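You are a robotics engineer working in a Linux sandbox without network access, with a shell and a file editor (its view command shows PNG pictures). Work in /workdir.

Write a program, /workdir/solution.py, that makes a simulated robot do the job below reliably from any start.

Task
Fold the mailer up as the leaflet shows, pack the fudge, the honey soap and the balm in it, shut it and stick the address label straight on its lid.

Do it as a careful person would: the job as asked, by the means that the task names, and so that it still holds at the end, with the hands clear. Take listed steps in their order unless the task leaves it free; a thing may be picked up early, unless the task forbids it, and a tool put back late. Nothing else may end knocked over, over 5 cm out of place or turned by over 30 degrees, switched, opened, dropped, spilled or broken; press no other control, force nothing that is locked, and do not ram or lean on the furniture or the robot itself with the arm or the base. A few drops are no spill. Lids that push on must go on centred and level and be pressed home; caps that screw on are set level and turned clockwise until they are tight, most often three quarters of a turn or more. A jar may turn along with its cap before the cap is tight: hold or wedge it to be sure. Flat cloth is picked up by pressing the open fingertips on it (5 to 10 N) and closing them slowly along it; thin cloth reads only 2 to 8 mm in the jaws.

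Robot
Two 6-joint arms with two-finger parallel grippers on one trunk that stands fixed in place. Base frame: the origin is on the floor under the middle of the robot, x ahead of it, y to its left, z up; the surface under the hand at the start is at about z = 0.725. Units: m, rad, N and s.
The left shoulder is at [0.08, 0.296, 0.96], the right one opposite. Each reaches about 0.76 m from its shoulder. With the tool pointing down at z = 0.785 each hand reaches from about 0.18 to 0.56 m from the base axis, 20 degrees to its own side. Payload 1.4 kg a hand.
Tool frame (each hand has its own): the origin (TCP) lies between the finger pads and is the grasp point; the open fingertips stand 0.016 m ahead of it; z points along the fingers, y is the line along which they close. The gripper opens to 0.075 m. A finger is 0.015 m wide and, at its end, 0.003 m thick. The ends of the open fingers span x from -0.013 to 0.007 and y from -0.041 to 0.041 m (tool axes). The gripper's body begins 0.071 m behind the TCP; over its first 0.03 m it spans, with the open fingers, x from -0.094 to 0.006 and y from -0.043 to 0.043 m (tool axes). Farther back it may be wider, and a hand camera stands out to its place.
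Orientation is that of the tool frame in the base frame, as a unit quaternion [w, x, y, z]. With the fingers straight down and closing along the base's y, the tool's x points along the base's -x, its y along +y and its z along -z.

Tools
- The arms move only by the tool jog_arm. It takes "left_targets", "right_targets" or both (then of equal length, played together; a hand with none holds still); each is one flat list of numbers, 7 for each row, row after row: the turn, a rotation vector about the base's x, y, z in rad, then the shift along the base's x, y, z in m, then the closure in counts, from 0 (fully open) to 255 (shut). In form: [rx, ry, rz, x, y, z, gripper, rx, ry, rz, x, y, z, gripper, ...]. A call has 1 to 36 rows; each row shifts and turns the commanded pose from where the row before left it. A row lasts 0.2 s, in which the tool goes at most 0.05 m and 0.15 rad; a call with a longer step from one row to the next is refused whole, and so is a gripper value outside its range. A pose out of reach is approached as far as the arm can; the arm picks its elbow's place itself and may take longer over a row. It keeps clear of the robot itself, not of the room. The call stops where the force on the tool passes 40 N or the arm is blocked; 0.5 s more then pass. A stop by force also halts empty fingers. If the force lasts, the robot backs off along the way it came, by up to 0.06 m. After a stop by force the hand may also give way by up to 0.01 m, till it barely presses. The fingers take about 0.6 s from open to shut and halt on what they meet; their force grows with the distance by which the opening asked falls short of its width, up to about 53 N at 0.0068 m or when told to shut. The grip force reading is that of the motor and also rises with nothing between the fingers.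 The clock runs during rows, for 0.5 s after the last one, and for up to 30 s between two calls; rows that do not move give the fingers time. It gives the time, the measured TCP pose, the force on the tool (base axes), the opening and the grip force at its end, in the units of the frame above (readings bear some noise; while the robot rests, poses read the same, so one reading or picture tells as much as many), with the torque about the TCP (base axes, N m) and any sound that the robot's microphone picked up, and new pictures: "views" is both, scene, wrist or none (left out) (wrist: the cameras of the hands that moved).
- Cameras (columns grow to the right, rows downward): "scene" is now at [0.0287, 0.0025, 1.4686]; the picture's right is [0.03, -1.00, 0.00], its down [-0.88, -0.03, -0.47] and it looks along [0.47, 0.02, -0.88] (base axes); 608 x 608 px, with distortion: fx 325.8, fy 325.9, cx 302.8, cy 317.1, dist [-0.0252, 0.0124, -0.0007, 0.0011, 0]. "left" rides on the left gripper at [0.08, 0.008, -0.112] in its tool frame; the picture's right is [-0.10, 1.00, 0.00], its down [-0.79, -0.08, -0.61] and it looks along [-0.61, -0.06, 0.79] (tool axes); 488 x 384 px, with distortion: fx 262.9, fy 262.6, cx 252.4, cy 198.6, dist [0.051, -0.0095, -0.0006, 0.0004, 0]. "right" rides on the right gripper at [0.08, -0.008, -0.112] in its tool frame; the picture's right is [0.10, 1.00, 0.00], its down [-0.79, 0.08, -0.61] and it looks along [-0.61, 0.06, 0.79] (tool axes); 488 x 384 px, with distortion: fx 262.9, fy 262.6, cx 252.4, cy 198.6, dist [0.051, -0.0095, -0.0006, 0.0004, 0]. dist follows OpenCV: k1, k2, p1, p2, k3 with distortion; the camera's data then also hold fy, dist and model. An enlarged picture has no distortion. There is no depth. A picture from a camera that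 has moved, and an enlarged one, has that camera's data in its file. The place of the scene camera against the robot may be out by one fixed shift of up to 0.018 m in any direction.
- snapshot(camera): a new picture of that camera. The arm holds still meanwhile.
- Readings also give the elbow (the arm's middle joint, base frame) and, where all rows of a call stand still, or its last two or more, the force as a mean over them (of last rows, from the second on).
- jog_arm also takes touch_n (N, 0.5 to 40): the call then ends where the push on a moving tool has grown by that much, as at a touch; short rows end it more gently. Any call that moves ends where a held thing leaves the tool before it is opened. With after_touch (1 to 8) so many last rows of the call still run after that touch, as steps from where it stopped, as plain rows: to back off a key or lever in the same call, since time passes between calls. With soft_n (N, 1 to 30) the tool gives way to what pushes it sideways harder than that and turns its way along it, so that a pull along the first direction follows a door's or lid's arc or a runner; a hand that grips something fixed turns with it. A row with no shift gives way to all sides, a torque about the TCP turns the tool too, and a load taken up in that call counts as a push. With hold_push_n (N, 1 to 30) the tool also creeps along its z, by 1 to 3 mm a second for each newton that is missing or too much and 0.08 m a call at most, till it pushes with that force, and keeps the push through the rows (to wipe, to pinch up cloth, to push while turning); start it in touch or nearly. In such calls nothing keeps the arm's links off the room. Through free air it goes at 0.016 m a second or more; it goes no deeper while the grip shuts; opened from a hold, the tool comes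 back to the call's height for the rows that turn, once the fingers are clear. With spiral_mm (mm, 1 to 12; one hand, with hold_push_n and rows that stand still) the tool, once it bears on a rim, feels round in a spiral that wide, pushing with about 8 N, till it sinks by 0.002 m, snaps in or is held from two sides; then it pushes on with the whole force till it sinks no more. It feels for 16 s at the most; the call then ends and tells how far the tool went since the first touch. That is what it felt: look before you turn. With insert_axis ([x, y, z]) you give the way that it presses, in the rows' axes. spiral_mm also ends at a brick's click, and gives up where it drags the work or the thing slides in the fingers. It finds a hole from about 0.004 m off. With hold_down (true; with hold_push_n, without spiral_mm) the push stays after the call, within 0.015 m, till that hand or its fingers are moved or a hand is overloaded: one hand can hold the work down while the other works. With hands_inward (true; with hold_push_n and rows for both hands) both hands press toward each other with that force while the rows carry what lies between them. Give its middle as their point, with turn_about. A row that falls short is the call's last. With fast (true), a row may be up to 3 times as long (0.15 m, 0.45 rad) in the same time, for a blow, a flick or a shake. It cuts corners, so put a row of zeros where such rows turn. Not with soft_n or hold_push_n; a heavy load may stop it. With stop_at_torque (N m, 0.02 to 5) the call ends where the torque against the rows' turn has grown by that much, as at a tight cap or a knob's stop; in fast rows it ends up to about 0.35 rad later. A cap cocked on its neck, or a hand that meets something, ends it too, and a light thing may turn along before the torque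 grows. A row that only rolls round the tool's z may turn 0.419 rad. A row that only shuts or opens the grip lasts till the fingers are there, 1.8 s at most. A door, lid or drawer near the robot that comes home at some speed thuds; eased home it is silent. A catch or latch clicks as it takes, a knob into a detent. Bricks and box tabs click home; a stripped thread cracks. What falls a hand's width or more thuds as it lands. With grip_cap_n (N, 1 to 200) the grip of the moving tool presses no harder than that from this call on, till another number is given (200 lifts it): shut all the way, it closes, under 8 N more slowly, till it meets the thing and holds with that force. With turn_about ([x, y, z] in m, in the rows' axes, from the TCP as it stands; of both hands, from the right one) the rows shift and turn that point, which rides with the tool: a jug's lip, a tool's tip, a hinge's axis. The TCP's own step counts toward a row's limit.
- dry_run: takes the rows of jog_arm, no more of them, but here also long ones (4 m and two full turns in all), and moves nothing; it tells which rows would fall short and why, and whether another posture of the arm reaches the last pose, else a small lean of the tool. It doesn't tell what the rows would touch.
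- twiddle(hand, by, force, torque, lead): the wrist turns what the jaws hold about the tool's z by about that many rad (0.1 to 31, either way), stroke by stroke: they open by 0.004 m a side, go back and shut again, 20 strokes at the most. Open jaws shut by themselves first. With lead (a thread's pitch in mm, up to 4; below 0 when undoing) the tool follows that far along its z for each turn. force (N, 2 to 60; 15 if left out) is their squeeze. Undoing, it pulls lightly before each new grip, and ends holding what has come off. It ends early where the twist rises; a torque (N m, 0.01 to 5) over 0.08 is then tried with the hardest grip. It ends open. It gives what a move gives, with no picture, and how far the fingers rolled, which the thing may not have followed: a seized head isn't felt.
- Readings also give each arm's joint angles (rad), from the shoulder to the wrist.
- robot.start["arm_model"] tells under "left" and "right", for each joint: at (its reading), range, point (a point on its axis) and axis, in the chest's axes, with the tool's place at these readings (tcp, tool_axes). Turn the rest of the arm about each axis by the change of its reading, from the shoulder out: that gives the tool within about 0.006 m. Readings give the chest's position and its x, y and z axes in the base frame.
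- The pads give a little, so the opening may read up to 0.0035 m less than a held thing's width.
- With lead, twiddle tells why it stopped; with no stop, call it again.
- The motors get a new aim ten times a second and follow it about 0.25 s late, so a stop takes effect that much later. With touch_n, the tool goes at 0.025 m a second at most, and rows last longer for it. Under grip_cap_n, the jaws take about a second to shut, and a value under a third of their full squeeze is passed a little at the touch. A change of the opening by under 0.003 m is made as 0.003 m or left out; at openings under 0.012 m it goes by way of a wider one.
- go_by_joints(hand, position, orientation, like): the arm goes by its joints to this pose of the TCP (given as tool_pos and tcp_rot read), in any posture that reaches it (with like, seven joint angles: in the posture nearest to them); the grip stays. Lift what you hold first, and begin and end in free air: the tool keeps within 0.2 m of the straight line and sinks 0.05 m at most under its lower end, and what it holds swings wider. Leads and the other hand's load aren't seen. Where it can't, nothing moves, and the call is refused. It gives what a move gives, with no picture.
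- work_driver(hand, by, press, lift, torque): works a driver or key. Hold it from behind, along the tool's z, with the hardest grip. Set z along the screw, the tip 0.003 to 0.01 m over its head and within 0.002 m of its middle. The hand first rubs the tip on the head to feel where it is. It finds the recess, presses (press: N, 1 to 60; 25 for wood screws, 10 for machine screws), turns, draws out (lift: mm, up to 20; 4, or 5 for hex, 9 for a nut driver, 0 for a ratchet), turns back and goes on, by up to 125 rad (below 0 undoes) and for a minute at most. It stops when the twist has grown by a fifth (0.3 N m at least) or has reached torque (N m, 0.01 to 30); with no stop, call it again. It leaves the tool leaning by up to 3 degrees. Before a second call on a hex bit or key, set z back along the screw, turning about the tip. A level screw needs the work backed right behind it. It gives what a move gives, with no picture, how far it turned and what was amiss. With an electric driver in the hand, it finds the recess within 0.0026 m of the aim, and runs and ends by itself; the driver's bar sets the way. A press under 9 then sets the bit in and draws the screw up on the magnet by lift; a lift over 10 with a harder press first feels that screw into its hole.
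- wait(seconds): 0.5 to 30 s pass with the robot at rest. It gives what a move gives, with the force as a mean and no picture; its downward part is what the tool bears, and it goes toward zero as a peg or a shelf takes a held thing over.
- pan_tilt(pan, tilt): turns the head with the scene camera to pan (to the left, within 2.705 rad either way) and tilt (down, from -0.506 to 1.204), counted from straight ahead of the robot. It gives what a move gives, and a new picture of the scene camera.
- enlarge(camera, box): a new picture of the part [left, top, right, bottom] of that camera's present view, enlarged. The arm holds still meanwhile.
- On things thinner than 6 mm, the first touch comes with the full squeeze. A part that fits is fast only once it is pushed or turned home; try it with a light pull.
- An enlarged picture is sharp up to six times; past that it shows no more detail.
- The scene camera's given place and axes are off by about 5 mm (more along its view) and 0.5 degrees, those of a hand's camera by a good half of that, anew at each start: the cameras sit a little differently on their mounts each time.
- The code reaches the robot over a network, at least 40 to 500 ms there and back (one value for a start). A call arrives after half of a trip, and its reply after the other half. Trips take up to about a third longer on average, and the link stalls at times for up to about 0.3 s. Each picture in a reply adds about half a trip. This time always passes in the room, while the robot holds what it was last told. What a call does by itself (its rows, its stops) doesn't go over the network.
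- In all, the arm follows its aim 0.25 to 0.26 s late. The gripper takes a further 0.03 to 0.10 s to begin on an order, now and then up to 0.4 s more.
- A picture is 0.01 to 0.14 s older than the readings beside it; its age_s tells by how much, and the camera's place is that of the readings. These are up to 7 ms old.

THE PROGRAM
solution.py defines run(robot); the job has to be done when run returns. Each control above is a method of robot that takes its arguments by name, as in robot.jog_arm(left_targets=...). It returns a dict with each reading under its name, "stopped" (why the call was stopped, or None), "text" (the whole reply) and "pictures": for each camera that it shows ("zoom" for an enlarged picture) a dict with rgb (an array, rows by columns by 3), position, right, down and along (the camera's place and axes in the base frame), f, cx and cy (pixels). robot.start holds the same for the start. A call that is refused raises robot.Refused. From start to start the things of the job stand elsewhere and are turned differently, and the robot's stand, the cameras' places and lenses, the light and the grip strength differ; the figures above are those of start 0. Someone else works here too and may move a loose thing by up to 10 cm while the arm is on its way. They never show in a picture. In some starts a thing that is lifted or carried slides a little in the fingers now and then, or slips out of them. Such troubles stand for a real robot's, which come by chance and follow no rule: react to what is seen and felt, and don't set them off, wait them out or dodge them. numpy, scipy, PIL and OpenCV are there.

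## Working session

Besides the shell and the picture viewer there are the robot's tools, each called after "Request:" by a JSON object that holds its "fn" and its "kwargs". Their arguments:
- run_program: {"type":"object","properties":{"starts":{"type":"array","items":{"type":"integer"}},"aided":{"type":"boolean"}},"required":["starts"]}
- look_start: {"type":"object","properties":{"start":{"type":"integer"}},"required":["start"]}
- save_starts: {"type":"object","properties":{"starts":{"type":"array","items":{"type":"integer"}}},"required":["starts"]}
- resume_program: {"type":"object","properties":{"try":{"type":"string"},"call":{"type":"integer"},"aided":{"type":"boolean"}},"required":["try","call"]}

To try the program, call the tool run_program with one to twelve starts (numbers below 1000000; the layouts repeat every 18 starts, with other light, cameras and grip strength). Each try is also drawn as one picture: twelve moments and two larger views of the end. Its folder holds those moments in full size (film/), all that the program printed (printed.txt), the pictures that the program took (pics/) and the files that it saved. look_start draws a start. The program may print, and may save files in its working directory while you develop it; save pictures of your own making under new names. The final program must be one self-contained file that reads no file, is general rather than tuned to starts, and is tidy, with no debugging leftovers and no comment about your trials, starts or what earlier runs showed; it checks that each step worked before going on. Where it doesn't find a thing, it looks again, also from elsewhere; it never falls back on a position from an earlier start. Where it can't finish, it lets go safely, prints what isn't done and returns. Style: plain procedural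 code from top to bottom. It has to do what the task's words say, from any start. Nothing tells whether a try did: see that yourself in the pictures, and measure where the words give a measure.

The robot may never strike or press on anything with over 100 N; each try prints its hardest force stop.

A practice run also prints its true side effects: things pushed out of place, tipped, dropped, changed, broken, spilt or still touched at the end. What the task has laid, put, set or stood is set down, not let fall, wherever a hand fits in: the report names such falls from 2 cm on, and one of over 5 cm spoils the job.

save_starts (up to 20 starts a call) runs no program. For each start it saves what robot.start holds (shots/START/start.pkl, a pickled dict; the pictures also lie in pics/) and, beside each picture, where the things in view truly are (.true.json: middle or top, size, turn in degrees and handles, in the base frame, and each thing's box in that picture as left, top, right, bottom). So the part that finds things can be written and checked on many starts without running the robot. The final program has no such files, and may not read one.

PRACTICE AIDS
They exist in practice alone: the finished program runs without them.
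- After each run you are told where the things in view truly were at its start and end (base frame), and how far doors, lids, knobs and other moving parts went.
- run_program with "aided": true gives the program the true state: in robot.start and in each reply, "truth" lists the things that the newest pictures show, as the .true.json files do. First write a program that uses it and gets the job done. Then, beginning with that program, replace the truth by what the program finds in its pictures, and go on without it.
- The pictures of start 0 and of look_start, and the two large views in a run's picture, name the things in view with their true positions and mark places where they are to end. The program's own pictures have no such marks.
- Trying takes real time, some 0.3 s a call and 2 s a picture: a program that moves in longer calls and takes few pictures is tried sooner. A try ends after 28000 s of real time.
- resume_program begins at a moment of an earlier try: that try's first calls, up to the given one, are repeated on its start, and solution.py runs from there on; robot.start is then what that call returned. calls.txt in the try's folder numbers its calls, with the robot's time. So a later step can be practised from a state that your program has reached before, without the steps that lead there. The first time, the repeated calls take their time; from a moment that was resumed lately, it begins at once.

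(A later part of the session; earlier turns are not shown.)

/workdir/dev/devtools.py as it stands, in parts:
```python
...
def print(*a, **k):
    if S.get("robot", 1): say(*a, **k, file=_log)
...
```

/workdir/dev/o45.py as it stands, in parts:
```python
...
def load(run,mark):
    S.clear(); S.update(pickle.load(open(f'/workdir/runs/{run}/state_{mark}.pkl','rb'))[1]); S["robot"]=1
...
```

```bash
cd /workdir && ls runs | tail -14; ls runs/160_start123 | head -80; grep -n "LAB\|hover\|FAILED\|MARK" runs/160_start123/log.txt | cut -c1-260 | tail -50
```

```text
158_start208
158_start209
158_start210
158_start211
160_start120
160_start121
160_start122
160_start123
160_start124
160_start125
160_start126
160_start127
160_start206
160_start207
calls.txt
failed_label.png
failed_label0.png
failed_label1.png
failed_label2.png
failed_label3.png
failed_label4.png
failed_label5.png
film
film.png
lab_above.png
lab_around.png
lab_bent.png
lab_flat.png
lab_lifted.png
lab_shut.png
label_hover.png
log.txt
look108.png
look121.png
look135.png
look149.png
look154.png
look172.png
look193.png
look208.png
look222.png
look240.png
look258.png
look273.png
look282.png
look310.png
look326.png
look340.png
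look347.png
look385.png
look398.png
look431.png
look437.png
look446.png
look459.png
look490.png
look509.png
look533.png
look567.png
look574.png
look595.png
look603.png
look612.png
look617.png
look674.png
look840.png
look895.png
look94.png
pics
printed.txt
solution.py
state_back.pkl
state_balm.pkl
state_cal left.pkl
state_calibrate.pkl
state_front.pkl
state_fudge.pkl
state_lside.pkl
state_lwing.pkl
state_ready.pkl
state_rears.pkl
state_rside.pkl
state_rwing.pkl
state_second.pkl
state_shut.pkl
state_soap.pkl
state_topack.pkl
state_tuck.pkl
under.png
14:   hover soap 0.66 [ 5.2  1.9 -4.3] 0 pitch 20 comfort 15
17:   hover fudge 0.69 [-0.4  2.4  0.4] 0 pitch 20 comfort 15
36:cpu 17.2 MARK ready call 135 t 258.3
77:cpu 3.1 MARK back call 193 t 384.3
87:cpu 7.0 MARK second call 222 t 451.5
107:cpu 2.1 MARK front call 258 t 520.9
120:cpu 3.1 MARK rears call 310 t 627.8
183:cpu 6.0 MARK lside call 431 t 853.4
231:cpu 2.6 MARK rside call 490 t 956.9
232:cpu 0.1 MARK topack call 491 t 956.9
234:   hover fudge 0.86 [3.1 1.7 2.1] 0 pitch 30 comfort 15
243:cpu 2.4 MARK fudge call 510 t 993.5
245:   hover soap 0.66 [ 7.2  2.3 -2.4] 1 pitch 30 comfort 15
253:cpu 1.7 MARK soap call 534 t 1035.5
255:   hover balm 0.88 [ 0.   0.1 19.8] 0 pitch -30 comfort 11
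260:   hover balm 0.92 [-4.2  2.   1.6] 0 pitch 12 comfort 15
267:cpu 4.0 MARK balm call 568 t 1109.5
291:cpu 2.8 MARK tuck call 603 t 1183.0
313:cpu 2.1 MARK rwing call 638 t 1258.4
331:cpu 1.6 MARK lwing call 665 t 1317.0
359:cpu 29.9 MARK shut call 710 t 1435.2
362:   hover label 0.79 [-4.4  0.   5.6] 0.6 (30, 1) 45 40
364:   LAB 717 around [-0.8  0.8  0.5] 55.0 (array([-160.4, -287.5,   75.5]), 23, 0, [0.799, 0.801])
365:   LAB 719 bent [ 0.  -1.1 -2.3] 55.0 (array([-158.2, -286.9,   83.5]), 23, 0, [0.8, 0.816])
367:   LAB 721 shut [-0.6  2.6  1. ] 0.0 (array([-138.8, -269. ,   75.5]), 30, 0, [0.8, 0.801])
369:   LAB 723 lifted [ 0.8  0.2 -1.9] 0.0 (array([-138.8, -269. ,   75.5]), 30, 0, [0.8, 0.801])
380:   hover label 0.73 [-5.4 -0.3  6.1] 0.6 (30, 1) 40 40
382:   LAB 742 around [-0.3 -1.3 -1.6] 48.5 (array([-138.8, -269. ,   75.5]), 30, 0, [0.8, 0.801])
383:   LAB 744 bent [ -3.4  -4.1 -10.1] 49.1 (array([-134.1, -270.8,   76.5]), 33, 1, [0.8, 0.802])
385:   LAB 746 shut [0.3 0.5 1.6] 0.0 (array([-130.6, -268.4,   75.5]), 33, 0, [0.8, 0.801])
387:   LAB 748 lifted [ 0.6 -0.8 -2.3] 0.0 (array([-130.6, -268.4,   75.5]), 33, 0, [0.8, 0.801])
403:   hover label 0.72 [-6.  -0.5  6.3] 0.0 (30, 1) 40 35
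405:   LAB 780 around [ 1.6 -2.6 -2.1] 48.7 (array([-150.1, -283. ,   75.5]), 34, 0, [0.8, 0.801])
406:   LAB 782 bent [-3.1 -4.9 -8.2] 49.3 (array([-145.3, -284.8,   75.5]), 38, 0, [0.8, 0.801])
408:   LAB 784 shut [-1.6  1.8  1.6] 0.0 (array([-141.9, -282.3,   75.5]), 38, 0, [0.8, 0.801])
410:   LAB 786 lifted [ 0.7  0.2 -1.8] 0.0 (array([-141.9, -282.3,   75.5]), 38, 0, [0.8, 0.801])
420:   hover label 0.72 [-6.4  0.5  6.3] 0.0 (30, 1) 35 35
422:   LAB 805 around [-2.4  2.2  1.1] 43.0 (array([-141.9, -282.3,   75.5]), 38, 0, [0.8, 0.801])
423:   LAB 807 bent [-1.7 -5.9 -8.2] 43.7 (array([-137.1, -284. ,   75.5]), 41, 0, [0.8, 0.801])
425:   LAB 809 shut [-1.9 -6.6  1.5] 9.9 (array([-132.7, -281.7,   79.5]), 42, 3, [0.801, 0.806])
427:   LAB 811 lifted [  2.8   2.9 -17.5] 3.4 (array([-129.7, -288.3,  106.5]), 46, 34, [0.807, 0.855])
432:   LAB 816 above [-4.5  7.6  4.5] 3.2 (array([-110.6,  -27.1,  112.5]), -5, 52, [0.798, 0.877])
435:   LAB 822 flat [-1.3 -0.6  1.6] 0.0 (array([-61.5, -28.2,  72.5]), 0, 90, [0.752, 0.843])
446:   hover label 0.25 [-7.6 -2.1 -0.9] 1.5 (-15, -1) 15 25
448:   hover label 0.24 [-11.7   0.2   0.8] 0.9 (-15, -1) 15 25
457:   hover label 0.09 [ 4.6  1.7 -0.8] 7.5 (-15, -1) 15 25
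459:   hover label 0.04 [ 0.1 -0.4  1. ] 3.6 (-15, -1) 15 25
461:   hover label 0.19 [10.3  8.5 -4.6] 4.5 (-15, -1) 15 25
463:   hover label 0.08 [ 8.8  6.8 -5.2] 2.4 (-15, -1) 15 25
466:FAILED label stick the label on
```

```bash
cd /workdir && for r in runs/15[5-7]_* runs/160_*; do if [ -f $r/log.txt ]; then echo "$r $(grep -h 'hover label' $r/log.txt | cut -c1-120 | head -1)"; fi; done; grep -n "def lab" -A22 dev/devtools.py | cut -c1-220
```

```text
runs/155_start77 
runs/156_start77 
runs/157_start85    hover label 0.84 [-1.2 -2.7  4. ] 0.6 (-15, -1) 50 40
runs/157_start86    hover label 0.79 [-4.3 -0.5  2.1] 1.5 (0, -1) 15 35
runs/157_start87    hover label 0.83 [-2.6  1.5  5. ] 0.6 (30, 1) 45 35
runs/157_start88    hover label 0.78 [-8.4 -0.7  8.7] 0.6 (30, 1) 40 40
runs/157_start89    hover label 0.71 [-0.9 -1.5  2.7] 0.3 (-30, -1) 45 25
runs/157_start90    hover label 0.62 [-4.5 -2.5  2.7] 0.6 (-15, -1) 15 25
runs/157_start91    hover label 0.44 [ 3.9 -0.7 -2. ] 0.0 (-15, -1) 15 25
runs/157_start92    hover label 0.79 [-1.3 -3.2  2.7] 0.6 (-15, -1) 45 35
runs/157_start93    hover label 0.77 [-6.7 -1.6  5.7] 0.9 (-15, -1) 40 30
runs/157_start94    hover label 0.8 [-5.1 -3.4  4.4] 2.1 (15, -1) 15 25
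runs/157_start95    hover label 0.68 [-2.8 -2.1  3.6] 0.0 (-15, -1) 45 35
runs/157_start96    hover label 0.88 [-2.7 -2.7  5. ] 0.0 (15, -1) 30 25
runs/160_start120    hover label 0.67 [-11.7  -3.    8.7] 0.6 (30, 1) 25 40
runs/160_start121 
runs/160_start122    hover label 0.77 [-5.  -1.7  4.8] 1.5 (0, -1) 15 35
runs/160_start123    hover label 0.79 [-4.4  0.   5.6] 0.6 (30, 1) 45 40
runs/160_start124    hover label 0.79 [-8.3 -2.8  8.2] 0.3 (45, 1) 40 35
runs/160_start125    hover label 0.72 [-2.6 -1.1  4.6] 0.9 (-30, -1) 45 30
runs/160_start126    hover label 0.49 [ 0. -2. -0.] 0.0 (-15, -1) 15 35
runs/160_start127    hover label 0.67 [-9.  -2.1  5.3] 0.0 (-15, -1) 15 30
runs/160_start206    hover label 0.37 [0.6 1.7 2.4] 0.0 (-15, -1) 15 25
runs/160_start207    hover label 0.81 [-4.  -2.7  4.5] 0.6 (0, -1) 35 35
95:def lab(tag):
96-    if not S["robot"]: return
97-    v = close_up(apply(tip("right") if tag in ("around", "bent", "shut", "lifted") else label_spot(), [(80, 80, 60), (-80, -80, 60), (80, -80, -20), (-80, 80, -20)]))
98-    im = v["rgb"].astype(np.uint8).copy()
99-    for q in project(v, apply(tip("right"), [(0, 0, 0), (86, 0, -135), (6, 0, -70)])): cv2.circle(im, tuple(int(c) for c in q), 3, (255, 0, 0), -1)
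100-    cv2.imwrite("lab_" + tag + ".png", im[..., ::-1])
101-    T = S["robot"].truth; t = T.get("address label")
102-    if t: B = inv(shift(0, 0, -1.5) @ true_pose(T["mailer"]) @ turn(Z, 90)) @ true_pose(t) @ turn(Z, 90)
103-    if t and tag in ("around", "shut", "lifted", "above"): print("     in hand", apply(inv(tip("right")) @ S["box"], B[:3, 3]), "q", np.degrees(joints("right")), "lag", round(lag("right"), 1))
104-    print("   LAB", S["robot"].n, tag, force("right"), round(opening("right"), 1), t and (B[:3, 3], round(heading(B)), t["tilt"], t["foot_top_z"]))
105-NAMES = ["cal left", "calibrate", "ready", "back", "second", "front", "rears", "lside", "rside", "topack", "fudge", "soap", "balm", "tuck", "rwing", "lwing", "shut", "label"]
106-SHORTS = {what: name for (what, _), name in zip(JOB, NAMES)}
107-def drive(first=None, last=None, tries=1):
108-    S.setdefault("later", np.zeros((0, 4)))
109-    if first: S["way"] = None
110-    if isinstance(S.get("busy"), tuple): S["busy"] = S["busy"][0]
111-    for what, step in JOB[NAMES.index(first) + 1 if first else 0:NAMES.index(last) + 1 if last else None]:
112-        t0, name = time.process_time(), SHORTS[what]
113-        try:
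114-            if tries == 1:
115-                S["tries"] = 0; step()
116-            else: attempt(what, step)
117-        except (Failed, S["robot"].Refused) as why:
```

```bash
cd /workdir && for r in runs/157_* runs/160_*; do echo "$r $(grep -h 'hover label' $r/log.txt | cut -c15-120 | head -1)"; grep -h "LAB.* \(around\|bent\|shut\|lifted\)" $r/log.txt | head -4 | sed 's/array//' | cut -c11-130; done 2>/dev/null | head -120
```

```text
runs/157_start85  0.84 [-1.2 -2.7  4. ] 0.6 (-15, -1) 50 40
 around [-0.6  1.1  0.9] 64.0 (([  44.6, -435.3,   75.5]), 15, 0, [0.799, 0.801])
 bent [ 2.7 -0.1 -1.4] 64.0 (([  47.6, -434.2,   85.5]), 15, 0, [0.8, 0.82])
 shut [0.5 0.2 0.7] 0.4 (([  43.6, -434.3,   88.5]), 14, 7, [0.8, 0.826])
 lifted [-0.2 -0.2 -2.5] 0.4 (([  31.7, -438.5,  140.5]), 14, 54, [0.831, 0.9])
runs/157_start86  0.79 [-4.3 -0.5  2.1] 1.5 (0, -1) 15 35
 around [-0.4  0.9  2.3] 26.5 (([ 211.2, -459.9,   75.5]), 17, 0, [0.799, 0.801])
 bent [ 0.8 -0.1 -4.2] 26.5 (([ 211.2, -459.9,   78.5]), 17, 0, [0.8, 0.807])
 shut [1.4 0.4 1.5] 0.2 (([ 211.2, -459.9,   79.5]), 17, 0, [0.8, 0.808])
 lifted [ 1.8 -1.2 -1.8] 0.2 (([ 209.2, -460. ,  141.5]), 17, 22, [0.851, 0.881])
runs/157_start87  0.83 [-2.6  1.5  5. ] 0.6 (30, 1) 45 35
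 around [ 1.1 -2.  -1.2] 55.4 (([-179.9, -317.5,   75.5]), 21, 0, [0.799, 0.801])
 bent [-1.  -1.1 -1.3] 55.4 (([-177.8, -317. ,   83.5]), 21, 0, [0.8, 0.816])
 shut [-0.8 -0.9  4.3] 0.3 (([-176.6, -316.2,   85.5]), 21, 0, [0.8, 0.821])
 lifted [ 1.   0.  -1.1] 0.3 (([-185.9, -321.4,  136.5]), 21, 49, [0.829, 0.893])
runs/157_start88  0.78 [-8.4 -0.7  8.7] 0.6 (30, 1) 40 40
 around [ 0.6 -1.7  0.2] 49.2 (([ -86.8, -302.6,   75.5]), 4, 0, [0.799, 0.801])
 bent [-0.3 -1.2 -1. ] 49.2 (([ -84.8, -303. ,   82.5]), 4, 0, [0.8, 0.814])
 shut [-0.7  1.6  2.5] 0.2 (([ -83.9, -303.2,   84.5]), 4, 0, [0.8, 0.819])
 lifted [ 0.  -1.  -1.8] 0.2 (([ -92.5, -305.4,  137.5]), 3, 44, [0.832, 0.891])
runs/157_start89  0.71 [-0.9 -1.5  2.7] 0.3 (-30, -1) 45 25
 around [0.3 0.7 0.5] 54.0 (([ -48.6, -368.9,   75.5]), 3, 0, [0.799, 0.801])
 bent [-0.9  0.8 -2.6] 54.0 (([ -45.6, -368.9,   84.5]), 3, 0, [0.8, 0.818])
 shut [ 2.3 -1.4  1.5] 0.2 (([ -44.6, -368.8,   85.5]), 2, 0, [0.8, 0.821])
 lifted [-0.2  0.1 -2. ] 0.2 (([ -55.6, -369. ,  137.5]), 2, 49, [0.83, 0.894])
runs/157_start90  0.62 [-4.5 -2.5  2.7] 0.6 (-15, -1) 15 25
 around [-1.3 -0.2  0. ] 26.2 (([  50.5, -351.8,   75.5]), -30, 0, [0.799, 0.801])
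 bent [ 1.7  0.6 -3.3] 26.2 (([  50.5, -351.8,   78.5]), -30, 0, [0.8, 0.806])
 shut [-2.6 -0.9  4. ] 0.3 (([  52.5, -351.7,   79.5]), -31, 0, [0.8, 0.808])
 lifted [ 0.  -0.3 -2.1] 0.3 (([  48.5, -351.9,  139.5]), -31, 22, [0.849, 0.879])
runs/157_start91  0.44 [ 3.9 -0.7 -2. ] 0.0 (-15, -1) 15 25
 around [-0.9 -0.9 -3.5] 26.4 (([  39.4, -320. ,   75.5]), -13, 0, [0.799, 0.801])
 bent [ 1.6 -0.3 -3. ] 26.4 (([  39.4, -320. ,   78.5]), -13, 0, [0.8, 0.806])
 shut [ 0.2 -0.6  3.8] 0.4 (([  39.5, -321. ,   79.5]), -14, 0, [0.8, 0.808])
 lifted [-0.3 -0.5 -2. ] 0.4 (([  37.4, -320.2,  141.5]), -14, 22, [0.851, 0.881])
runs/157_start92  0.79 [-1.3 -3.2  2.7] 0.6 (-15, -1) 45 35
 around [-0.9  1.4  0. ] 55.9 (([ -36.8, -334.4,   75.5]), -28, 0, [0.799, 0.801])
 bent [-0.8  0.3 -1.2] 55.9 (([ -35.7, -335.3,   83.5]), -28, 0, [0.8, 0.816])
 shut [ 0.5 -0.2  3.6] 0.2 (([ -33.6, -336.2,   85.5]), -28, 0, [0.8, 0.82])
 lifted [ 0.1  1.2 -1.4] 0.2 (([ -42. , -330.7,  137.5]), -29, 49, [0.83, 0.894])
runs/157_start93  0.77 [-6.7 -1.6  5.7] 0.9 (-15, -1) 40 30
 around [-0.2  0.7  2.8] 49.0 (([ -30.1, -458.2,   75.5]), -25, 0, [0.799, 0.801])
 bent [-0.5  0.8 -2.4] 49.0 (([ -28. , -459.1,   83.5]), -25, 0, [0.8, 0.816])
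 shut [-2.5 -1.4  3.1] 0.4 (([ -27. , -460. ,   84.5]), -26, 0, [0.8, 0.819])
 lifted [ 0.2 -0.1 -2.7] 0.4 (([ -36.2, -455.5,  136.5]), -26, 45, [0.831, 0.891])
runs/157_start94  0.8 [-5.1 -3.4  4.4] 2.1 (15, -1) 15 25
 around [-0.7  0.7  1.8] 26.9 (([ 165.9, -243.5,   75.5]), 34, 0, [0.799, 0.801])
 bent [ 1.3 -0.7 -3.5] 26.9 (([ 165.9, -243.5,   78.5]), 34, 0, [0.8, 0.805])
 shut [2.3 1.2 2.2] 0.2 (([ 166.8, -243.4,   81.5]), 34, 0, [0.8, 0.811])
 lifted [ 2.7  1.  -2. ] 0.2 (([ 164.1, -246.6,  142.5]), 34, 22, [0.851, 0.883])
runs/157_start95  0.68 [-2.8 -2.1  3.6] 0.0 (-15, -1) 45 35
 around [-1.6  0.1  1.3] 55.8 (([   8.4, -382.7,   75.5]), -15, 0, [0.799, 0.801])
 bent [-0.4  0.1 -2. ] 55.8 (([  10.5, -383.5,   83.5]), -15, 0, [0.8, 0.815])
 shut [ 1.4 -2.8  1.8] 0.3 (([  11.6, -384.5,   86.5]), -15, 0, [0.8, 0.821])
 lifted [ 0.4  0.  -1.6] 0.3 (([   0.2, -381.4,  137.5]), -15, 50, [0.83, 0.894])
runs/157_start96  0.88 [-2.7 -2.7  5. ] 0.0 (15, -1) 30 25
 around [-0.2 -1.4  1.3] 39.3 (([ 119.6, -223.6,   75.5]), -16, 0, [0.799, 0.801])
 bent [-0.2 -0.1 -2.5] 39.3 (([ 120.6, -223.4,   82.5]), -16, 0, [0.8, 0.813])
 shut [1.  1.  1.8] 0.3 (([ 121.8, -224.3,   83.5]), -15, 2, [0.801, 0.816])
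 lifted [ 0.  -0.1 -2.9] 0.3 (([ 114.6, -223.5,  138.5]), -15, 36, [0.839, 0.887])
runs/160_start120  0.67 [-11.7  -3.    8.7] 0.6 (30, 1) 25 40
 around [-0.1  0.6  0.2] 33.5 (([ -67.3, -345.6,   75.5]), 25, 0, [0.799, 0.801])
 bent [ 2.1 -3.6 -2.9] 33.5 (([ -67.3, -345.6,   79.5]), 25, 0, [0.8, 0.807])
 shut [0.5 1.4 1.5] 0.4 (([ -65.2, -345. ,   81.5]), 26, 0, [0.8, 0.812])
 lifted [ 0.2 -0.7 -1.2] 0.4 (([ -70.9, -347.9,  137.5]), 26, 31, [0.841, 0.884])
runs/160_start121 
runs/160_start122  0.77 [-5.  -1.7  4.8] 1.5 (0, -1) 15 35
 around [-1.7 -0.1 -0.1] 27.0 (([ 211.2, -460.9,   75.5]), 17, 0, [0.799, 0.801])
 bent [ 0.3 -1.1 -2.5] 27.0 (([ 211.2, -460.9,   78.5]), 17, 0, [0.8, 0.805])
 shut [-2.9  1.2  4.3] 0.4 (([ 212.2, -460.9,   79.5]), 17, 0, [0.8, 0.808])
 lifted [ 1.6 -0.1 -2.2] 0.4 (([ 208.3, -462. ,  140.5]), 17, 22, [0.85, 0.88])
runs/160_start123  0.79 [-4.4  0.   5.6] 0.6 (30, 1) 45 40
 around [-0.8  0.8  0.5] 55.0 (([-160.4, -287.5,   75.5]), 23, 0, [0.799, 0.801])
 bent [ 0.  -1.1 -2.3] 55.0 (([-158.2, -286.9,   83.5]), 23, 0, [0.8, 0.816])
 shut [-0.6  2.6  1. ] 0.0 (([-138.8, -269. ,   75.5]), 30, 0, [0.8, 0.801])
 lifted [ 0.8  0.2 -1.9] 0.0 (([-138.8, -269. ,   75.5]), 30, 0, [0.8, 0.801])
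runs/160_start124  0.79 [-8.3 -2.8  8.2] 0.3 (45, 1) 40 35
 around [-1.3  1.2  2.3] 48.6 (([ -91.2, -283.8,   75.5]), 3, 0, [0.799, 0.801])
 bent [ 0.6 -0.1  0.6] 48.6 (([ -89.2, -284.2,   82.5]), 3, 0, [0.8, 0.815])
 shut [-0.8  1.9  3.2] 0.4 (([ -87.3, -284.7,   84.5]), 2, 0, [0.8, 0.819])
 lifted [ 0.4 -0.7 -1.9] 0.4 (([ -96. , -286.8,  135.5]), 2, 45, [0.83, 0.889])
runs/160_start125  0.72 [-2.6 -1.1  4.6] 0.9 (-30, -1) 45 30
 around [-1.  -0.4  2.4] 56.4 (([ -45.4, -348.7,   75.5]), -2, 0, [0.799, 0.801])
 bent [-0.5  1.5 -2.4] 56.4 (([ -43.4, -348.8,   84.5]), -2, 0, [0.8, 0.818])
 shut [ 0.6 -1.   3.2] 0.3 (([ -41.4, -349. ,   85.5]), -2, 0, [0.8, 0.821])
 lifted [ 0.5  0.1 -2.6] 0.3 (([ -55.5, -349. ,  136.5]), -3, 50, [0.829, 0.894])
runs/160_start126  0.49 [ 0. -2. -0.] 0.0 (-15, -1) 15 35
 around [-0.7  1.7  0.9] 27.1 (([  47.4, -375. ,   75.5]), -36, 0, [0.799, 0.801])
 bent [ 1.8  1.6 -2.8] 27.1 (([  47.4, -375. ,   78.5]), -36, 0, [0.8, 0.805])
 shut [-2.6 -0.3  4.1] 0.3 (([  48.4, -375. ,   79.5]), -37, 0, [0.8, 0.808])
 lifted [ 1.3 -0.3 -2.4] 0.3 (([  46.5, -373.9,  140.5]), -37, 22, [0.85, 0.88])
runs/160_start127  0.67 [-9.  -2.1  5.3] 0.0 (-15, -1) 15 30
 around [-1.   0.9  2.6] 28.3 (([   9.8, -320.5,   75.5]), -19, 0, [0.799, 0.801])
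 bent [ 1.4  0.5 -3.3] 28.3 (([   9.8, -320.5,   78.5]), -19, 0, [0.8, 0.806])
 shut [-1.5  0.7  2. ] 0.1 (([  10.8, -320.6,   79.5]), -20, 0, [0.8, 0.809])
 lifted [ 1.   0.3 -1.8] 0.3 (([   8.8, -321.5,  140.5]), -20, 22, [0.85, 0.88])
runs/160_start206  0.37 [0.6 1.7 2.4] 0.0 (-15, -1) 15 25
 around [-1.2 -1.9  1.5] 26.3 (([  48.7, -353.9,   75.5]), -33, 0, [0.799, 0.801])
 bent [ 1.8  1.7 -1.7] 26.3 (([  48.6, -354.9,   77.5]), -33, 0, [0.8, 0.804])
 shut [-0.2 -0.3  2.8] 0.3 (([  49.6, -354.9,   79.5]), -33, 0, [0.8, 0.808])
 lifted [ 1.   1.5 -1.5] 0.3 (([  46.7, -353.8,  140.5]), -33, 22, [0.85, 0.88])
runs/160_start207  0.81 [-4.  -2.7  4.5] 0.6 (0, -1) 35 35
 around [ 0.4 -0.6  0. ] 42.4 (([  -5.5, -315. ,   75.5]), -35, 0, [0.799, 0.801])
 bent [-0.8  0.4 -1.7] 42.4 (([  -4.5, -315. ,   82.5]), -35, 0, [0.8, 0.814])
 shut [-0.5 -1.7  1.5] 0.3 (([  -3.5, -316. ,   84.5]), -35, 1, [0.8, 0.817])
 lifted [ 0.2  0.4 -1.7] 0.3 (([ -10.5, -313.9,  138.5]), -35, 41, [0.836, 0.89])
```

```bash
cd /workdir && sed -n 359,372p runs/160_start123/log.txt | cut -c1-250; cat src/46_things.py | cut -c1-220; cat shots/15/pics/*scene*.true.json | python -c "
import json,sys
d=json.load(sys.stdin)
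print([x for x in (d if isinstance(d,list) else d.get('things',d)) if 'label' in str(x)])" | cut -c1-1200
```

```text
cpu 29.9 MARK shut call 710 t 1435.2
   found label [ 304.8 -309. ] 31 0.98
   detour right (0, 0, 60) (0, 1) 10 8
   hover label 0.79 [-4.4  0.   5.6] 0.6 (30, 1) 45 40
     in hand [-6.6 29.7 15.1] q [-45.3  39.2 123.   47.2  46.9 -10.9] lag 2.3
   LAB 717 around [-0.8  0.8  0.5] 55.0 (array([-160.4, -287.5,   75.5]), 23, 0, [0.799, 0.801])
   LAB 719 bent [ 0.  -1.1 -2.3] 55.0 (array([-158.2, -286.9,   83.5]), 23, 0, [0.8, 0.816])
     in hand [-14.9  25.7  44.2] q [-43.8  35.  123.1  50.4  45.4  -8.9] lag 4.2
   LAB 721 shut [-0.6  2.6  1. ] 0.0 (array([-138.8, -269. ,   75.5]), 30, 0, [0.8, 0.801])
     in hand [-38.8 -24.5  88.5] q [-43.8  23.3 119.5  65.6  45.5  -8.8] lag 1.2
   LAB 723 lifted [ 0.8  0.2 -1.9] 0.0 (array([-138.8, -269. ,   75.5]), 30, 0, [0.8, 0.801])
   look 0.0 False
   detour right (0, -70, 120) (0, 1) 25 20
Could not stick the label on: the hand holds no label.


# ---------------------------------------------------------------- finding the other things

THINGS = {  # colour, length, width, height of the top face, thickness of what has that colour
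    "fudge": ("purple", 89, 47, 18, 18), "soap": ("green", 68, 43, 18, 18), "balm": ("white", 43, 43, 18, 0), "label": ("white", 85, 60, 75, 0),
    "fudge on edge": ("purple", 89, 18, 47, 47), "soap on edge": ("green", 68, 18, 44, 44), "label's far end": ("white", 55, 60, 75, 0)}
GRID = np.arange(100, 901, 2.0), np.arange(-700, 701, 2.0)


def colour(view, name):
    """How much (0 to 1) each pixel has this colour. White is judged against the table's brightness."""
    if name not in view:
        r, g, b = np.log(cv2.GaussianBlur(view["rgb"], (0, 0), 0.6) + 4).transpose(2, 0, 1)
        red, blue = r - g, b - g
        teal = np.minimum(-red - 0.15, blue + 0.2) / 0.1
        dim = np.median(r[teal > 0.5]) if np.mean(teal > 0.5) > 0.02 else np.percentile(r, 20)
        view.update(purple=(np.minimum(red + 0.15, blue) - 0.1) / 0.12, green=(np.minimum(-red, -blue) - 0.08) / 0.15, teal=teal,
                    white=np.minimum((r - dim - 0.45) / 0.45, (0.38 - np.maximum(np.abs(red), np.abs(blue))) / 0.15))
    return np.clip(view[name], 0, 1)


def shape_of(name):
    _, length, width, top, thick = THINGS[name]
    around = np.radians(np.arange(0, 360, 15))
    outline = np.c_[np.cos(around), np.sin(around)] if length == width else np.array([(1, 1), (1, -1), (-1, -1), (-1, 1)])
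    return np.array([(*p, w) for p in outline * (length / 2, width / 2) for w in (top, top - thick)])


def contrast(view, image, points, band):
    """How much more of the colour lies just inside the outline of these points than just outside it."""
    hull = cv2.convexHull(project(view, points).astype(np.float32))[:, 0]
    sides = np.roll(hull, -1, 0) - hull
    lengths = np.linalg.norm(sides, axis=1) + 1e-6
    spots = (hull + sides * np.linspace(0.08, 0.92, 9)[:, None, None, None]
             + (sides[:, ::-1] * (1, -1) / lengths[:, None]) * band * vec(-1, -0.4, 0.4, 1)[:, None, None])
    return np.nan_to_num(vec(0.5, 0.5, -0.5, -0.5) @ sample(image, spots)).mean(0) @ lengths / lengths.sum()


def fit_thing(view, name, T, steps=(8, 4, 2, 1, 0.4), hinge=None):
    """Shifts and turns a thing from T till its outline matches; gives the quality of the match and the pose.

    A hand's camera is near enough to tell its distance as well. A thing that is held at a hinge may droop about it.
    """
    shape, image = shape_of(name), colour(view, THINGS[name][0])
    scale = np.linalg.norm(np.diff(project(view, apply(T, [(0, 0, 18), (0, 1, 18)])), axis=0))
    for step in steps:
        def rated(T):
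            return contrast(view, image, apply(T, shape), max(1.5, 1.5 * step * scale, 1.5 * scale)), T

        axes = [Z if hinge else X, Y] + [unit(apply(inv(T), view["pose"][:3, 3]) - shape.mean(0))] * (view["camera"] != "scene" and step < 4)
        tries = [shift(s * step * axis) for s in (1, -1) for axis in axes] + [turn(Z, s * 1.5 * step) for s in (1, -1) if name != "balm"]
        tries += [turn(axis, s * step, hinge) for s in (1, -1) for axis in (Y, Z) if hinge]
        best = max((rated(T @ turn(Z, a)) for a in range(0, 180 if step == 8 and name != "balm" else 1, 15)), key=lambda found: found[0])
        while (better := max((rated(best[1] @ D) for D in tries), key=lambda found: found[0]))[0] > best[0] + 1e-4:
            best = better
        T = best[1]
    return best


def spot_thing(view, name):
    """The best match for a thing anywhere in a picture; None where there is none."""
    tint, length, width, top, _ = THINGS[name]
    image = colour(view, tint)
    r = np.hypot(*np.meshgrid(*[np.arange(-70, 71, 2.0)] * 2))
    inner, outer = r < width / 2, np.abs(r - np.hypot(length, width * (length != width)) / 2 - 11) < 5
    flat = from_above(view, image, shift(0, 0, TABLE + top), *GRID)
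    score = cv2.filter2D(flat, -1, (inner / inner.sum() - 3 * outer / outer.sum()).astype(np.float32))
    found = []
    while len(found) < 3 and score.max() > 0.3:
        i, j = np.unravel_index(score.argmax(), score.shape)
        quality, T = fit_thing(view, name, shift(GRID[0][i], GRID[1][j], TABLE))
        found.append((score.max() + quality, T))
        cv2.circle(score, (int(j), int(i)), 25, 0, -1)
    rating, T = max(found, key=lambda found: found[0], default=(0, None))
    return T if rating > (1.1 if tint == "white" else 0.8) else None


def outlines(view, image):
    """Convex outlines on the table of the patches that have a colour, the largest first."""
    flat = from_above(view, image, shift(0, 0, TABLE), *GRID)
    flat = cv2.morphologyEx((flat > 0.5).astype(np.uint8), cv2.MORPH_OPEN, np.ones((5, 5), np.uint8))
    patches = sorted(cv2.findContours(flat, cv2.RETR_EXTERNAL, cv2.CHAIN_APPROX_SIMPLE)[0], key=cv2.contourArea, reverse=True)
    return [np.c_[GRID[0][p[:, 0, 1]], GRID[1][p[:, 0, 0]]].astype(np.float32) for p in patches if cv2.contourArea(p) > 1500]


def survey_table(view):
    """Notes the part of the table that is in sight and the leaflet that stands on it."""
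    S["table"] = cv2.convexHull(np.vstack(outlines(view, colour(view, "teal"))))
    for patch in outlines(view, colour(view, "white")):
        if abs(patch[:, 1].mean()) < 400 and patch[:, 0].mean() > 550:
            hull = cv2.approxPolyDP(cv2.convexHull(patch), 6, True)[:, 0]
            a, b = max(zip(hull, np.roll(hull, -1, 0)), key=lambda e: abs(e[0][1] - e[1][1]) - 1.5 * (e[0][0] + e[1][0]))
            foot = shift(*(a + b) / 2, TABLE) @ turn(Z, wrap(np.degrees(np.arctan2(*(b - a)[::-1])) - 90, 180))
            S["things"]["leaflet"] = block(foot @ turn(Y, 12), 0, np.linalg.norm(b - a), 280)
            return
[{'name': 'address label', 'centre': [0.301, -0.318, 0.8], 'size': [0.06, 0.085, 0.0], 'yaw': -57.0, 'tilt': 0, 'foot_top_z': [0.799, 0.801], 'box': [439, 330, 468, 373]}]
```

```bash
cd /workdir && ls runs/160_start123/pics | sed -n 1,400p | grep -n "7[12][0-9]" | head; sed -n 712,726p runs/160_start123/calls.txt | cut -c1-200; cat dev/m.py
```

```text
245:711_zoom.json
246:711_zoom.png
247:717_zoom.json
248:717_zoom.png
249:726_zoom.json
250:726_zoom.png
712 1437.4 s enlarge
713 1441.8 s jog_arm
714 1442.1 s snapshot
715 1445.0 s jog_arm
716 1446.2 s jog_arm
717 1446.6 s enlarge
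718 1449.0 s jog_arm
719 1449.3 s enlarge
720 1452.3 s jog_arm
721 1452.7 s enlarge
722 1455.9 s jog_arm
723 1456.2 s enlarge
724 1456.7 s enlarge
725 1463.2 s jog_arm
726 1464.7 s jog_arm
#!/usr/bin/env python3
"""montage: m.py out cols size run pics..."""
import sys,glob
from PIL import Image,ImageDraw
cols=int(sys.argv[1]);size=int(sys.argv[2]);fs=[]
last=sorted(glob.glob('/workdir/runs/*'))[-1]
for a in sys.argv[3:]:
    if a.startswith('r='): last=glob.glob('/workdir/runs/'+a[2:]+'*')[0];continue
    fs+=sorted(glob.glob(a if '/' in a else last+'/pics/'+a+'.png') or glob.glob(last+'/'+a+'.png'))
rows=(len(fs)+cols-1)//cols
ims=[Image.open(f).convert('RGB') for f in fs]
h=max(int(size*i.height/i.width) for i in ims)
W=Image.new('RGB',(cols*size,rows*h))
for i,(f,im) in enumerate(zip(fs,ims)):
    im=im.resize((size,int(size*im.height/im.width)),Image.LANCZOS);ImageDraw.Draw(im).text((3,3),f.split('/')[-1],fill=(255,0,255))
    W.paste(im,((i%cols)*size,(i//cols)*h))
W.save('/workdir/pics/m.png');print(len(fs),W.size)
```

```bash
cd /workdir && python dev/m.py 3 600 r=160_start123 714_right 717_zoom 719_zoom 721_zoom 723_zoom 712_zoom
```

```text
1 (1800, 600)
```

View /workdir/pics/m.png

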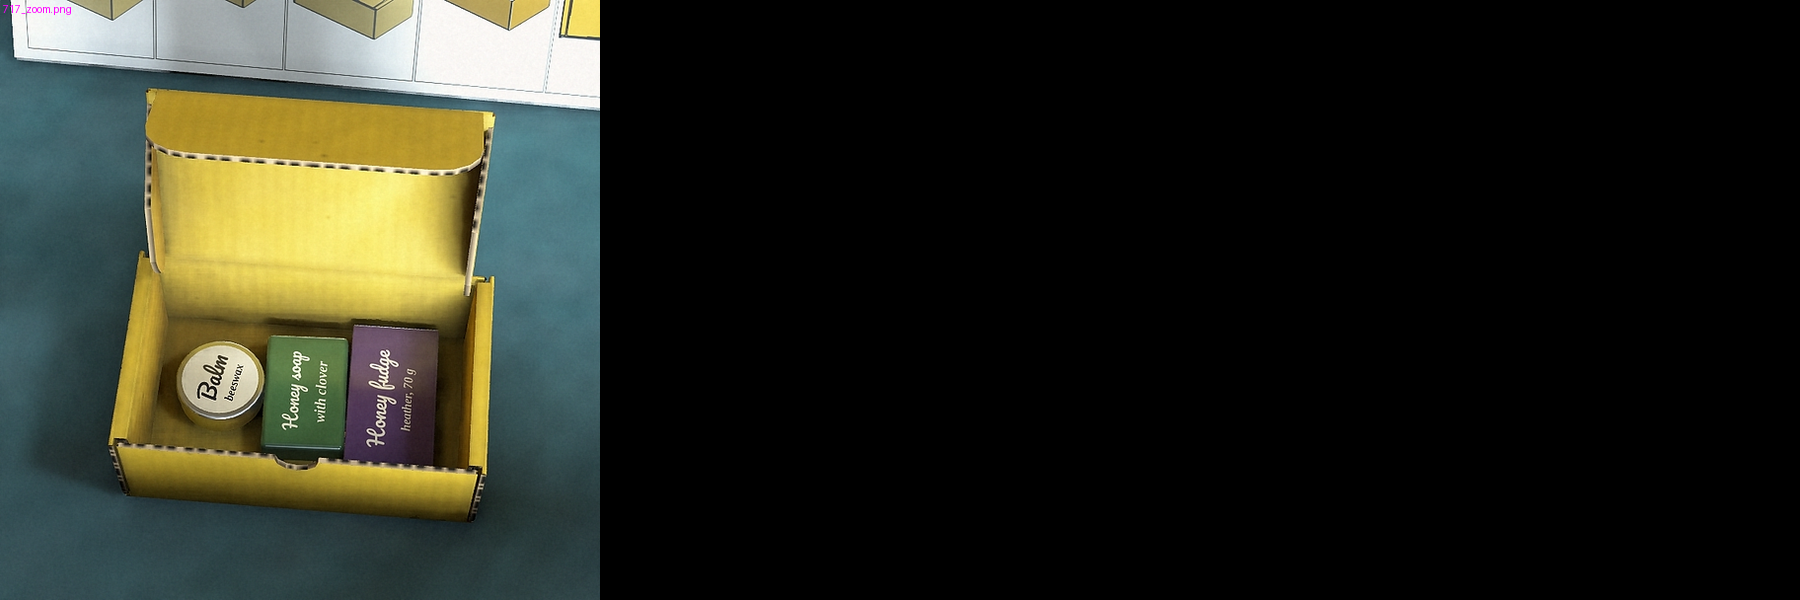

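```bash
cd /workdir && ls runs/160_start123/pics/*.png | xargs -n1 basename | sort -n | awk -F_ '$1>760' | head -40 | tr '\n' ' '
```

```text
763_zoom.png 764_scene.png 765_zoom.png 767_right.png 770_zoom.png 772_zoom.png 774_zoom.png 776_zoom.png 777_zoom.png 780_zoom.png 781_zoom.png 782_zoom.png 787_zoom.png 788_zoom.png 789_scene.png 790_zoom.png 792_right.png 795_zoom.png 797_zoom.png 799_zoom.png 801_zoom.png 802_zoom.png 805_zoom.png 806_zoom.png 807_zoom.png 812_zoom.png 813_zoom.png 827_zoom.png 828_scene.png 829_zoom.png 831_right.png 834_zoom.png 836_zoom.png 838_zoom.png 840_zoom.png 841_zoom.png 844_zoom.png 845_zoom.png 846_zoom.png 851_zoom.png 
```

```bash
cd /workdir && python dev/m.py 4 480 r=160_start123 765_zoom 767_right 770_zoom 772_zoom 774_zoom 776_zoom 795_zoom 797_zoom
```

```text
8 (1920, 960)
```

View /workdir/pics/m.png

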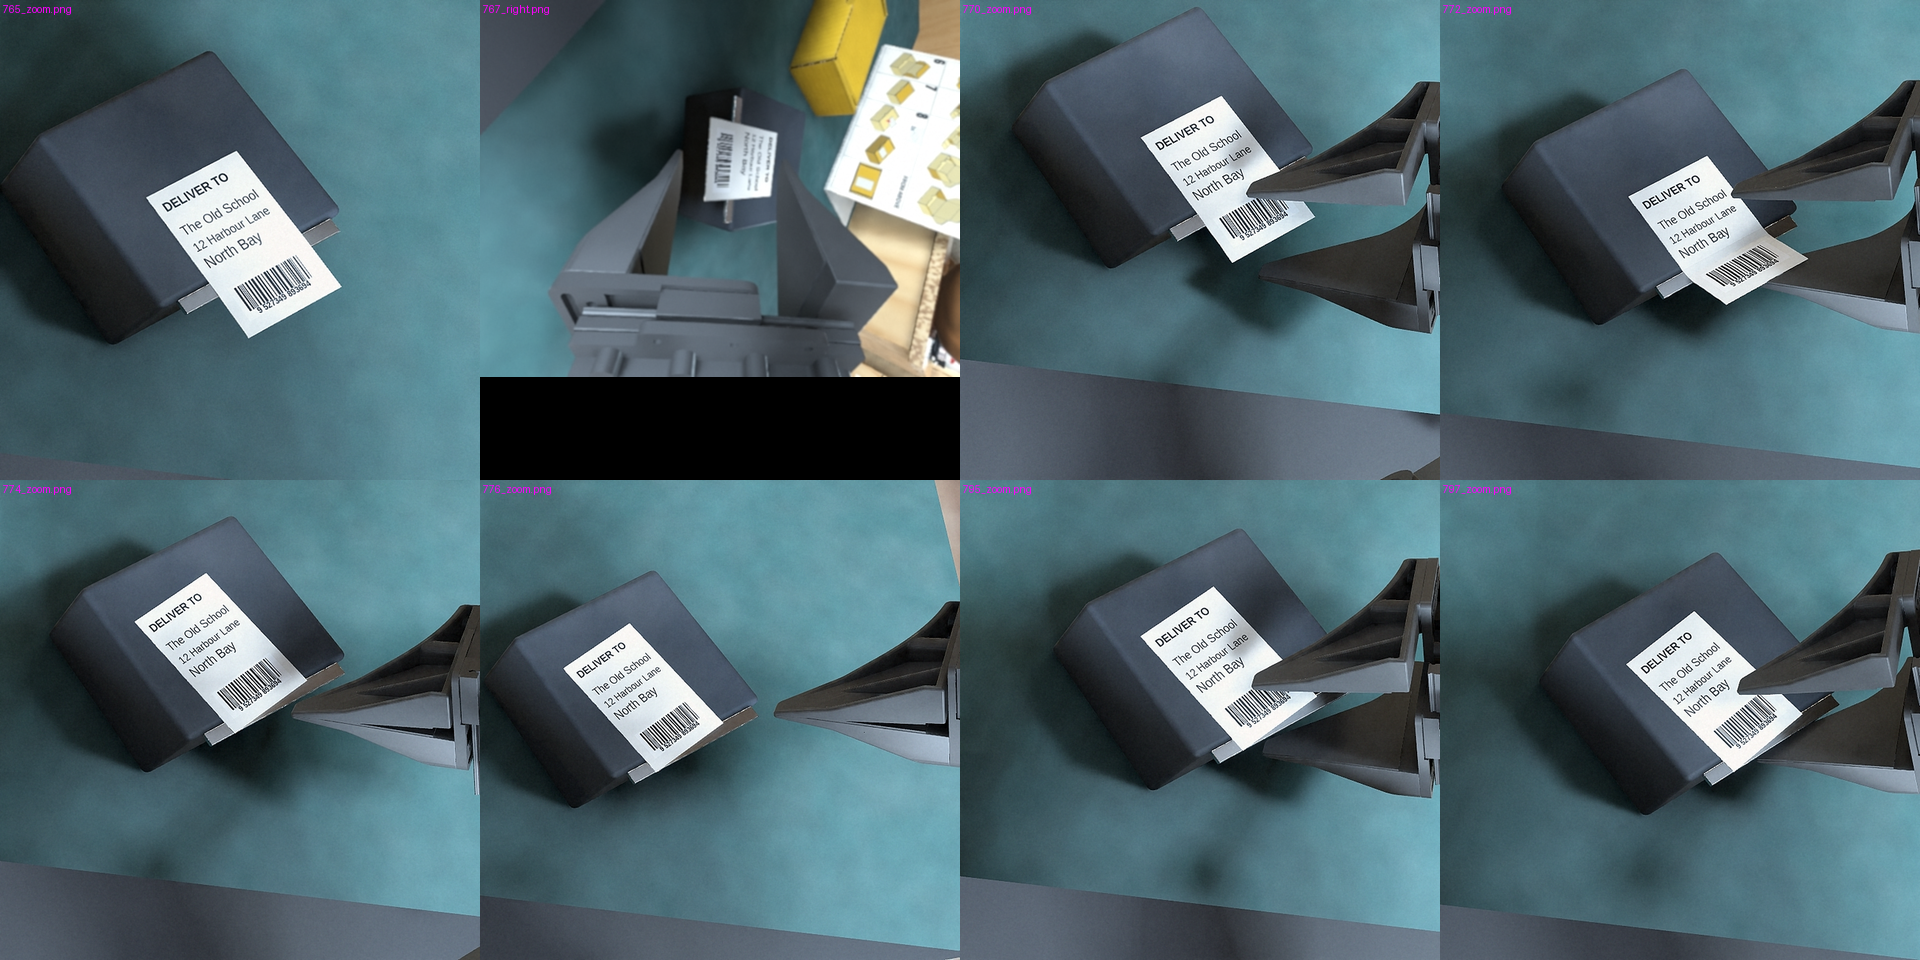

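```bash
cd /workdir && cat dev/off.py | cut -c1-200 | head -40; cat src/10_base.py | cut -c1-170 | sed -n 1,132p
```

```text
"""offline: rebuild the scene calibration of a run, and give views of its pictures"""
import sys,glob,json,pickle,numpy as np,cv2
from PIL import Image
src=''.join(l for f in sorted(glob.glob('/workdir/src/*.py')) for l in open(f) if not l.rstrip().endswith('#D'))
exec(src)
def pic(run,name):
    p=json.load(open(f'/workdir/runs/{run}/pics/{name}.json')); p['rgb']=np.array(Image.open(f'/workdir/runs/{run}/pics/{name}.png').convert('RGB')); return p
def setup(run):
    S.clear(); S.update(robot=True,scene=np.eye(4),angles={},firm=set(),things={},seen={})
    S["overview"]=view_of(pic(run,'002_scene'),'scene'); S["box"]=search_blank(S["overview"])
    view=view_of(pic(run,'003_zoom'),'scene'); found=locate_camera(view,S["box"],(20,12,8,5,3,3))
    S["scene"],S["overview"]["pose"]=found[0]@inv(view["pose"]),found[0]; survey_table(S["overview"])
def draw(view,box,angles,name):
    im=view["rgb"].astype(np.uint8).copy()
    shape,rim=silhouette(view,box,angles),np.ones((7,7),np.uint8)
    im[(view["yellow"]>0.2)&(cv2.dilate(shape,rim)==0)&on_table(view)]=(255,0,255)
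    im[(colour(view,"teal")>0.5)&(cv2.erode(shape,rim)==1)]=(0,0,255)
    for n in PANELS:
        c=project(view,corners(n,box,angles));k=len(c)//2
        cv2.polylines(im,[np.round(c[k:]*16).astype(np.int32)],True,(255,0,0),1,cv2.LINE_AA,4)
    Image.fromarray(im).save(f'/workdir/pics/{name}.png')
"""Fold a roll-end mailer, pack it, shut it and label it.

Poses are 4x4 matrices. Lengths are in millimetres and angles in degrees, except at the robot's interface.
The mailer's frame lies under the middle of its floor: u towards the lid, v to the left, w up.
"""
import contextlib
import itertools
import re

import cv2
import numpy as np
from scipy.ndimage import map_coordinates
from scipy.spatial import cKDTree

SIDES = ("left", "right")
SIGN = {"left": 1, "right": -1}
OTHER = {"left": "right", "right": "left"}
TABLE = 725.0
TIP = 16.0
OPEN = 75.0
JOINTS = [0, 1, 3, 4, 5, 6]
STIFFNESS = np.array([500, 500, 350, 18, 13, 11.0])
X, Y, Z = np.eye(3)
S = {}


class Failed(Exception):
    """A step did not work."""


def expect(condition, complaint):
    if not condition:
        raise Failed(complaint)


# ---------------------------------------------------------------- geometry

def vec(*a):
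    return np.array(a, float)


def unit(v):
    v = np.asarray(v, float)
    return v / np.linalg.norm(v, axis=-1, keepdims=True)


def rodrigues(w):
    return cv2.Rodrigues(np.asarray(w, float))[0]


def rotvec(R):
    w = 0.5 * vec(R[2, 1] - R[1, 2], R[0, 2] - R[2, 0], R[1, 0] - R[0, 1])
    s, c = np.linalg.norm(w), 0.5 * (R[0, 0] + R[1, 1] + R[2, 2] - 1)
    if s < 1e-6:
        return w if c > 0 else cv2.Rodrigues(np.ascontiguousarray(R[:3, :3]))[0].ravel()
    return w * np.arctan2(s, c) / s


def pose(R=None, p=(0, 0, 0)):
    T = np.eye(4)
    if R is not None:
        T[:3, :3] = R[:3, :3]
    T[:3, 3] = p
    return T


def shift(*p):
    return pose(None, p if len(p) == 3 else p[0])


def turn(axis, degrees, about=(0, 0, 0)):
    R = rodrigues(unit(axis) * np.radians(degrees))
    return pose(R, about - R @ np.asarray(about, float))


def twist(x):
    return pose(rodrigues(x[:3]), x[3:6])


def inv(T):
    return pose(T[:3, :3].T, -T[:3, :3].T @ T[:3, 3])


def apply(T, points):
    return np.asarray(points, float) @ T[:3, :3].T + T[:3, 3]


def squared_up(R):
    u, _, vt = np.linalg.svd(np.asarray(R, float))
    return u @ vt


def blend(A, B, s):
    R = rodrigues(s * rotvec(B[:3, :3] @ A[:3, :3].T)) @ A[:3, :3]
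    return pose(R, A[:3, 3] + s * (B[:3, 3] - A[:3, 3]))


def gap(A, B):
    """Distance (mm) and angle (degrees) between two poses."""
    return np.linalg.norm(A[:3, 3] - B[:3, 3]), np.degrees(np.linalg.norm(rotvec(A[:3, :3] @ B[:3, :3].T)))


def heading(T):
    return np.degrees(np.arctan2(T[1, 0], T[0, 0]))


def wrap(degrees, period=360.0):
    return (degrees + period / 2) % period - period / 2


def hand(p, yaw=0.0, pitch=0.0, roll=0.0):
    """Pose of the fingertips at p. With no angles they point down and the hand's camera is on the -x side.

    yaw turns the hand about the vertical, pitch swings the tips away from the camera's side,
    roll swings them to the hand's left.
    """
    down = pose(np.diag([-1.0, 1.0, -1.0]))
    return shift(p) @ turn(Z, yaw) @ turn(Y, -pitch) @ turn(X, roll) @ down


def gauss_newton(residuals, x, steps, rounds=6):
    """Least squares with numeric derivatives; returns the solution and its normal matrix."""
    x = np.array(x, float)
    for _ in range(rounds):
        r = residuals(x)
        J = np.stack([(residuals(x + d) - r) / s for d, s in zip(np.diag(steps), steps)], 1)
        x -= np.linalg.solve(J.T @ J, J.T @ r)
    return x, J.T @ J


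def up(height, T):
    return shift(0, 0, height) @ T
```

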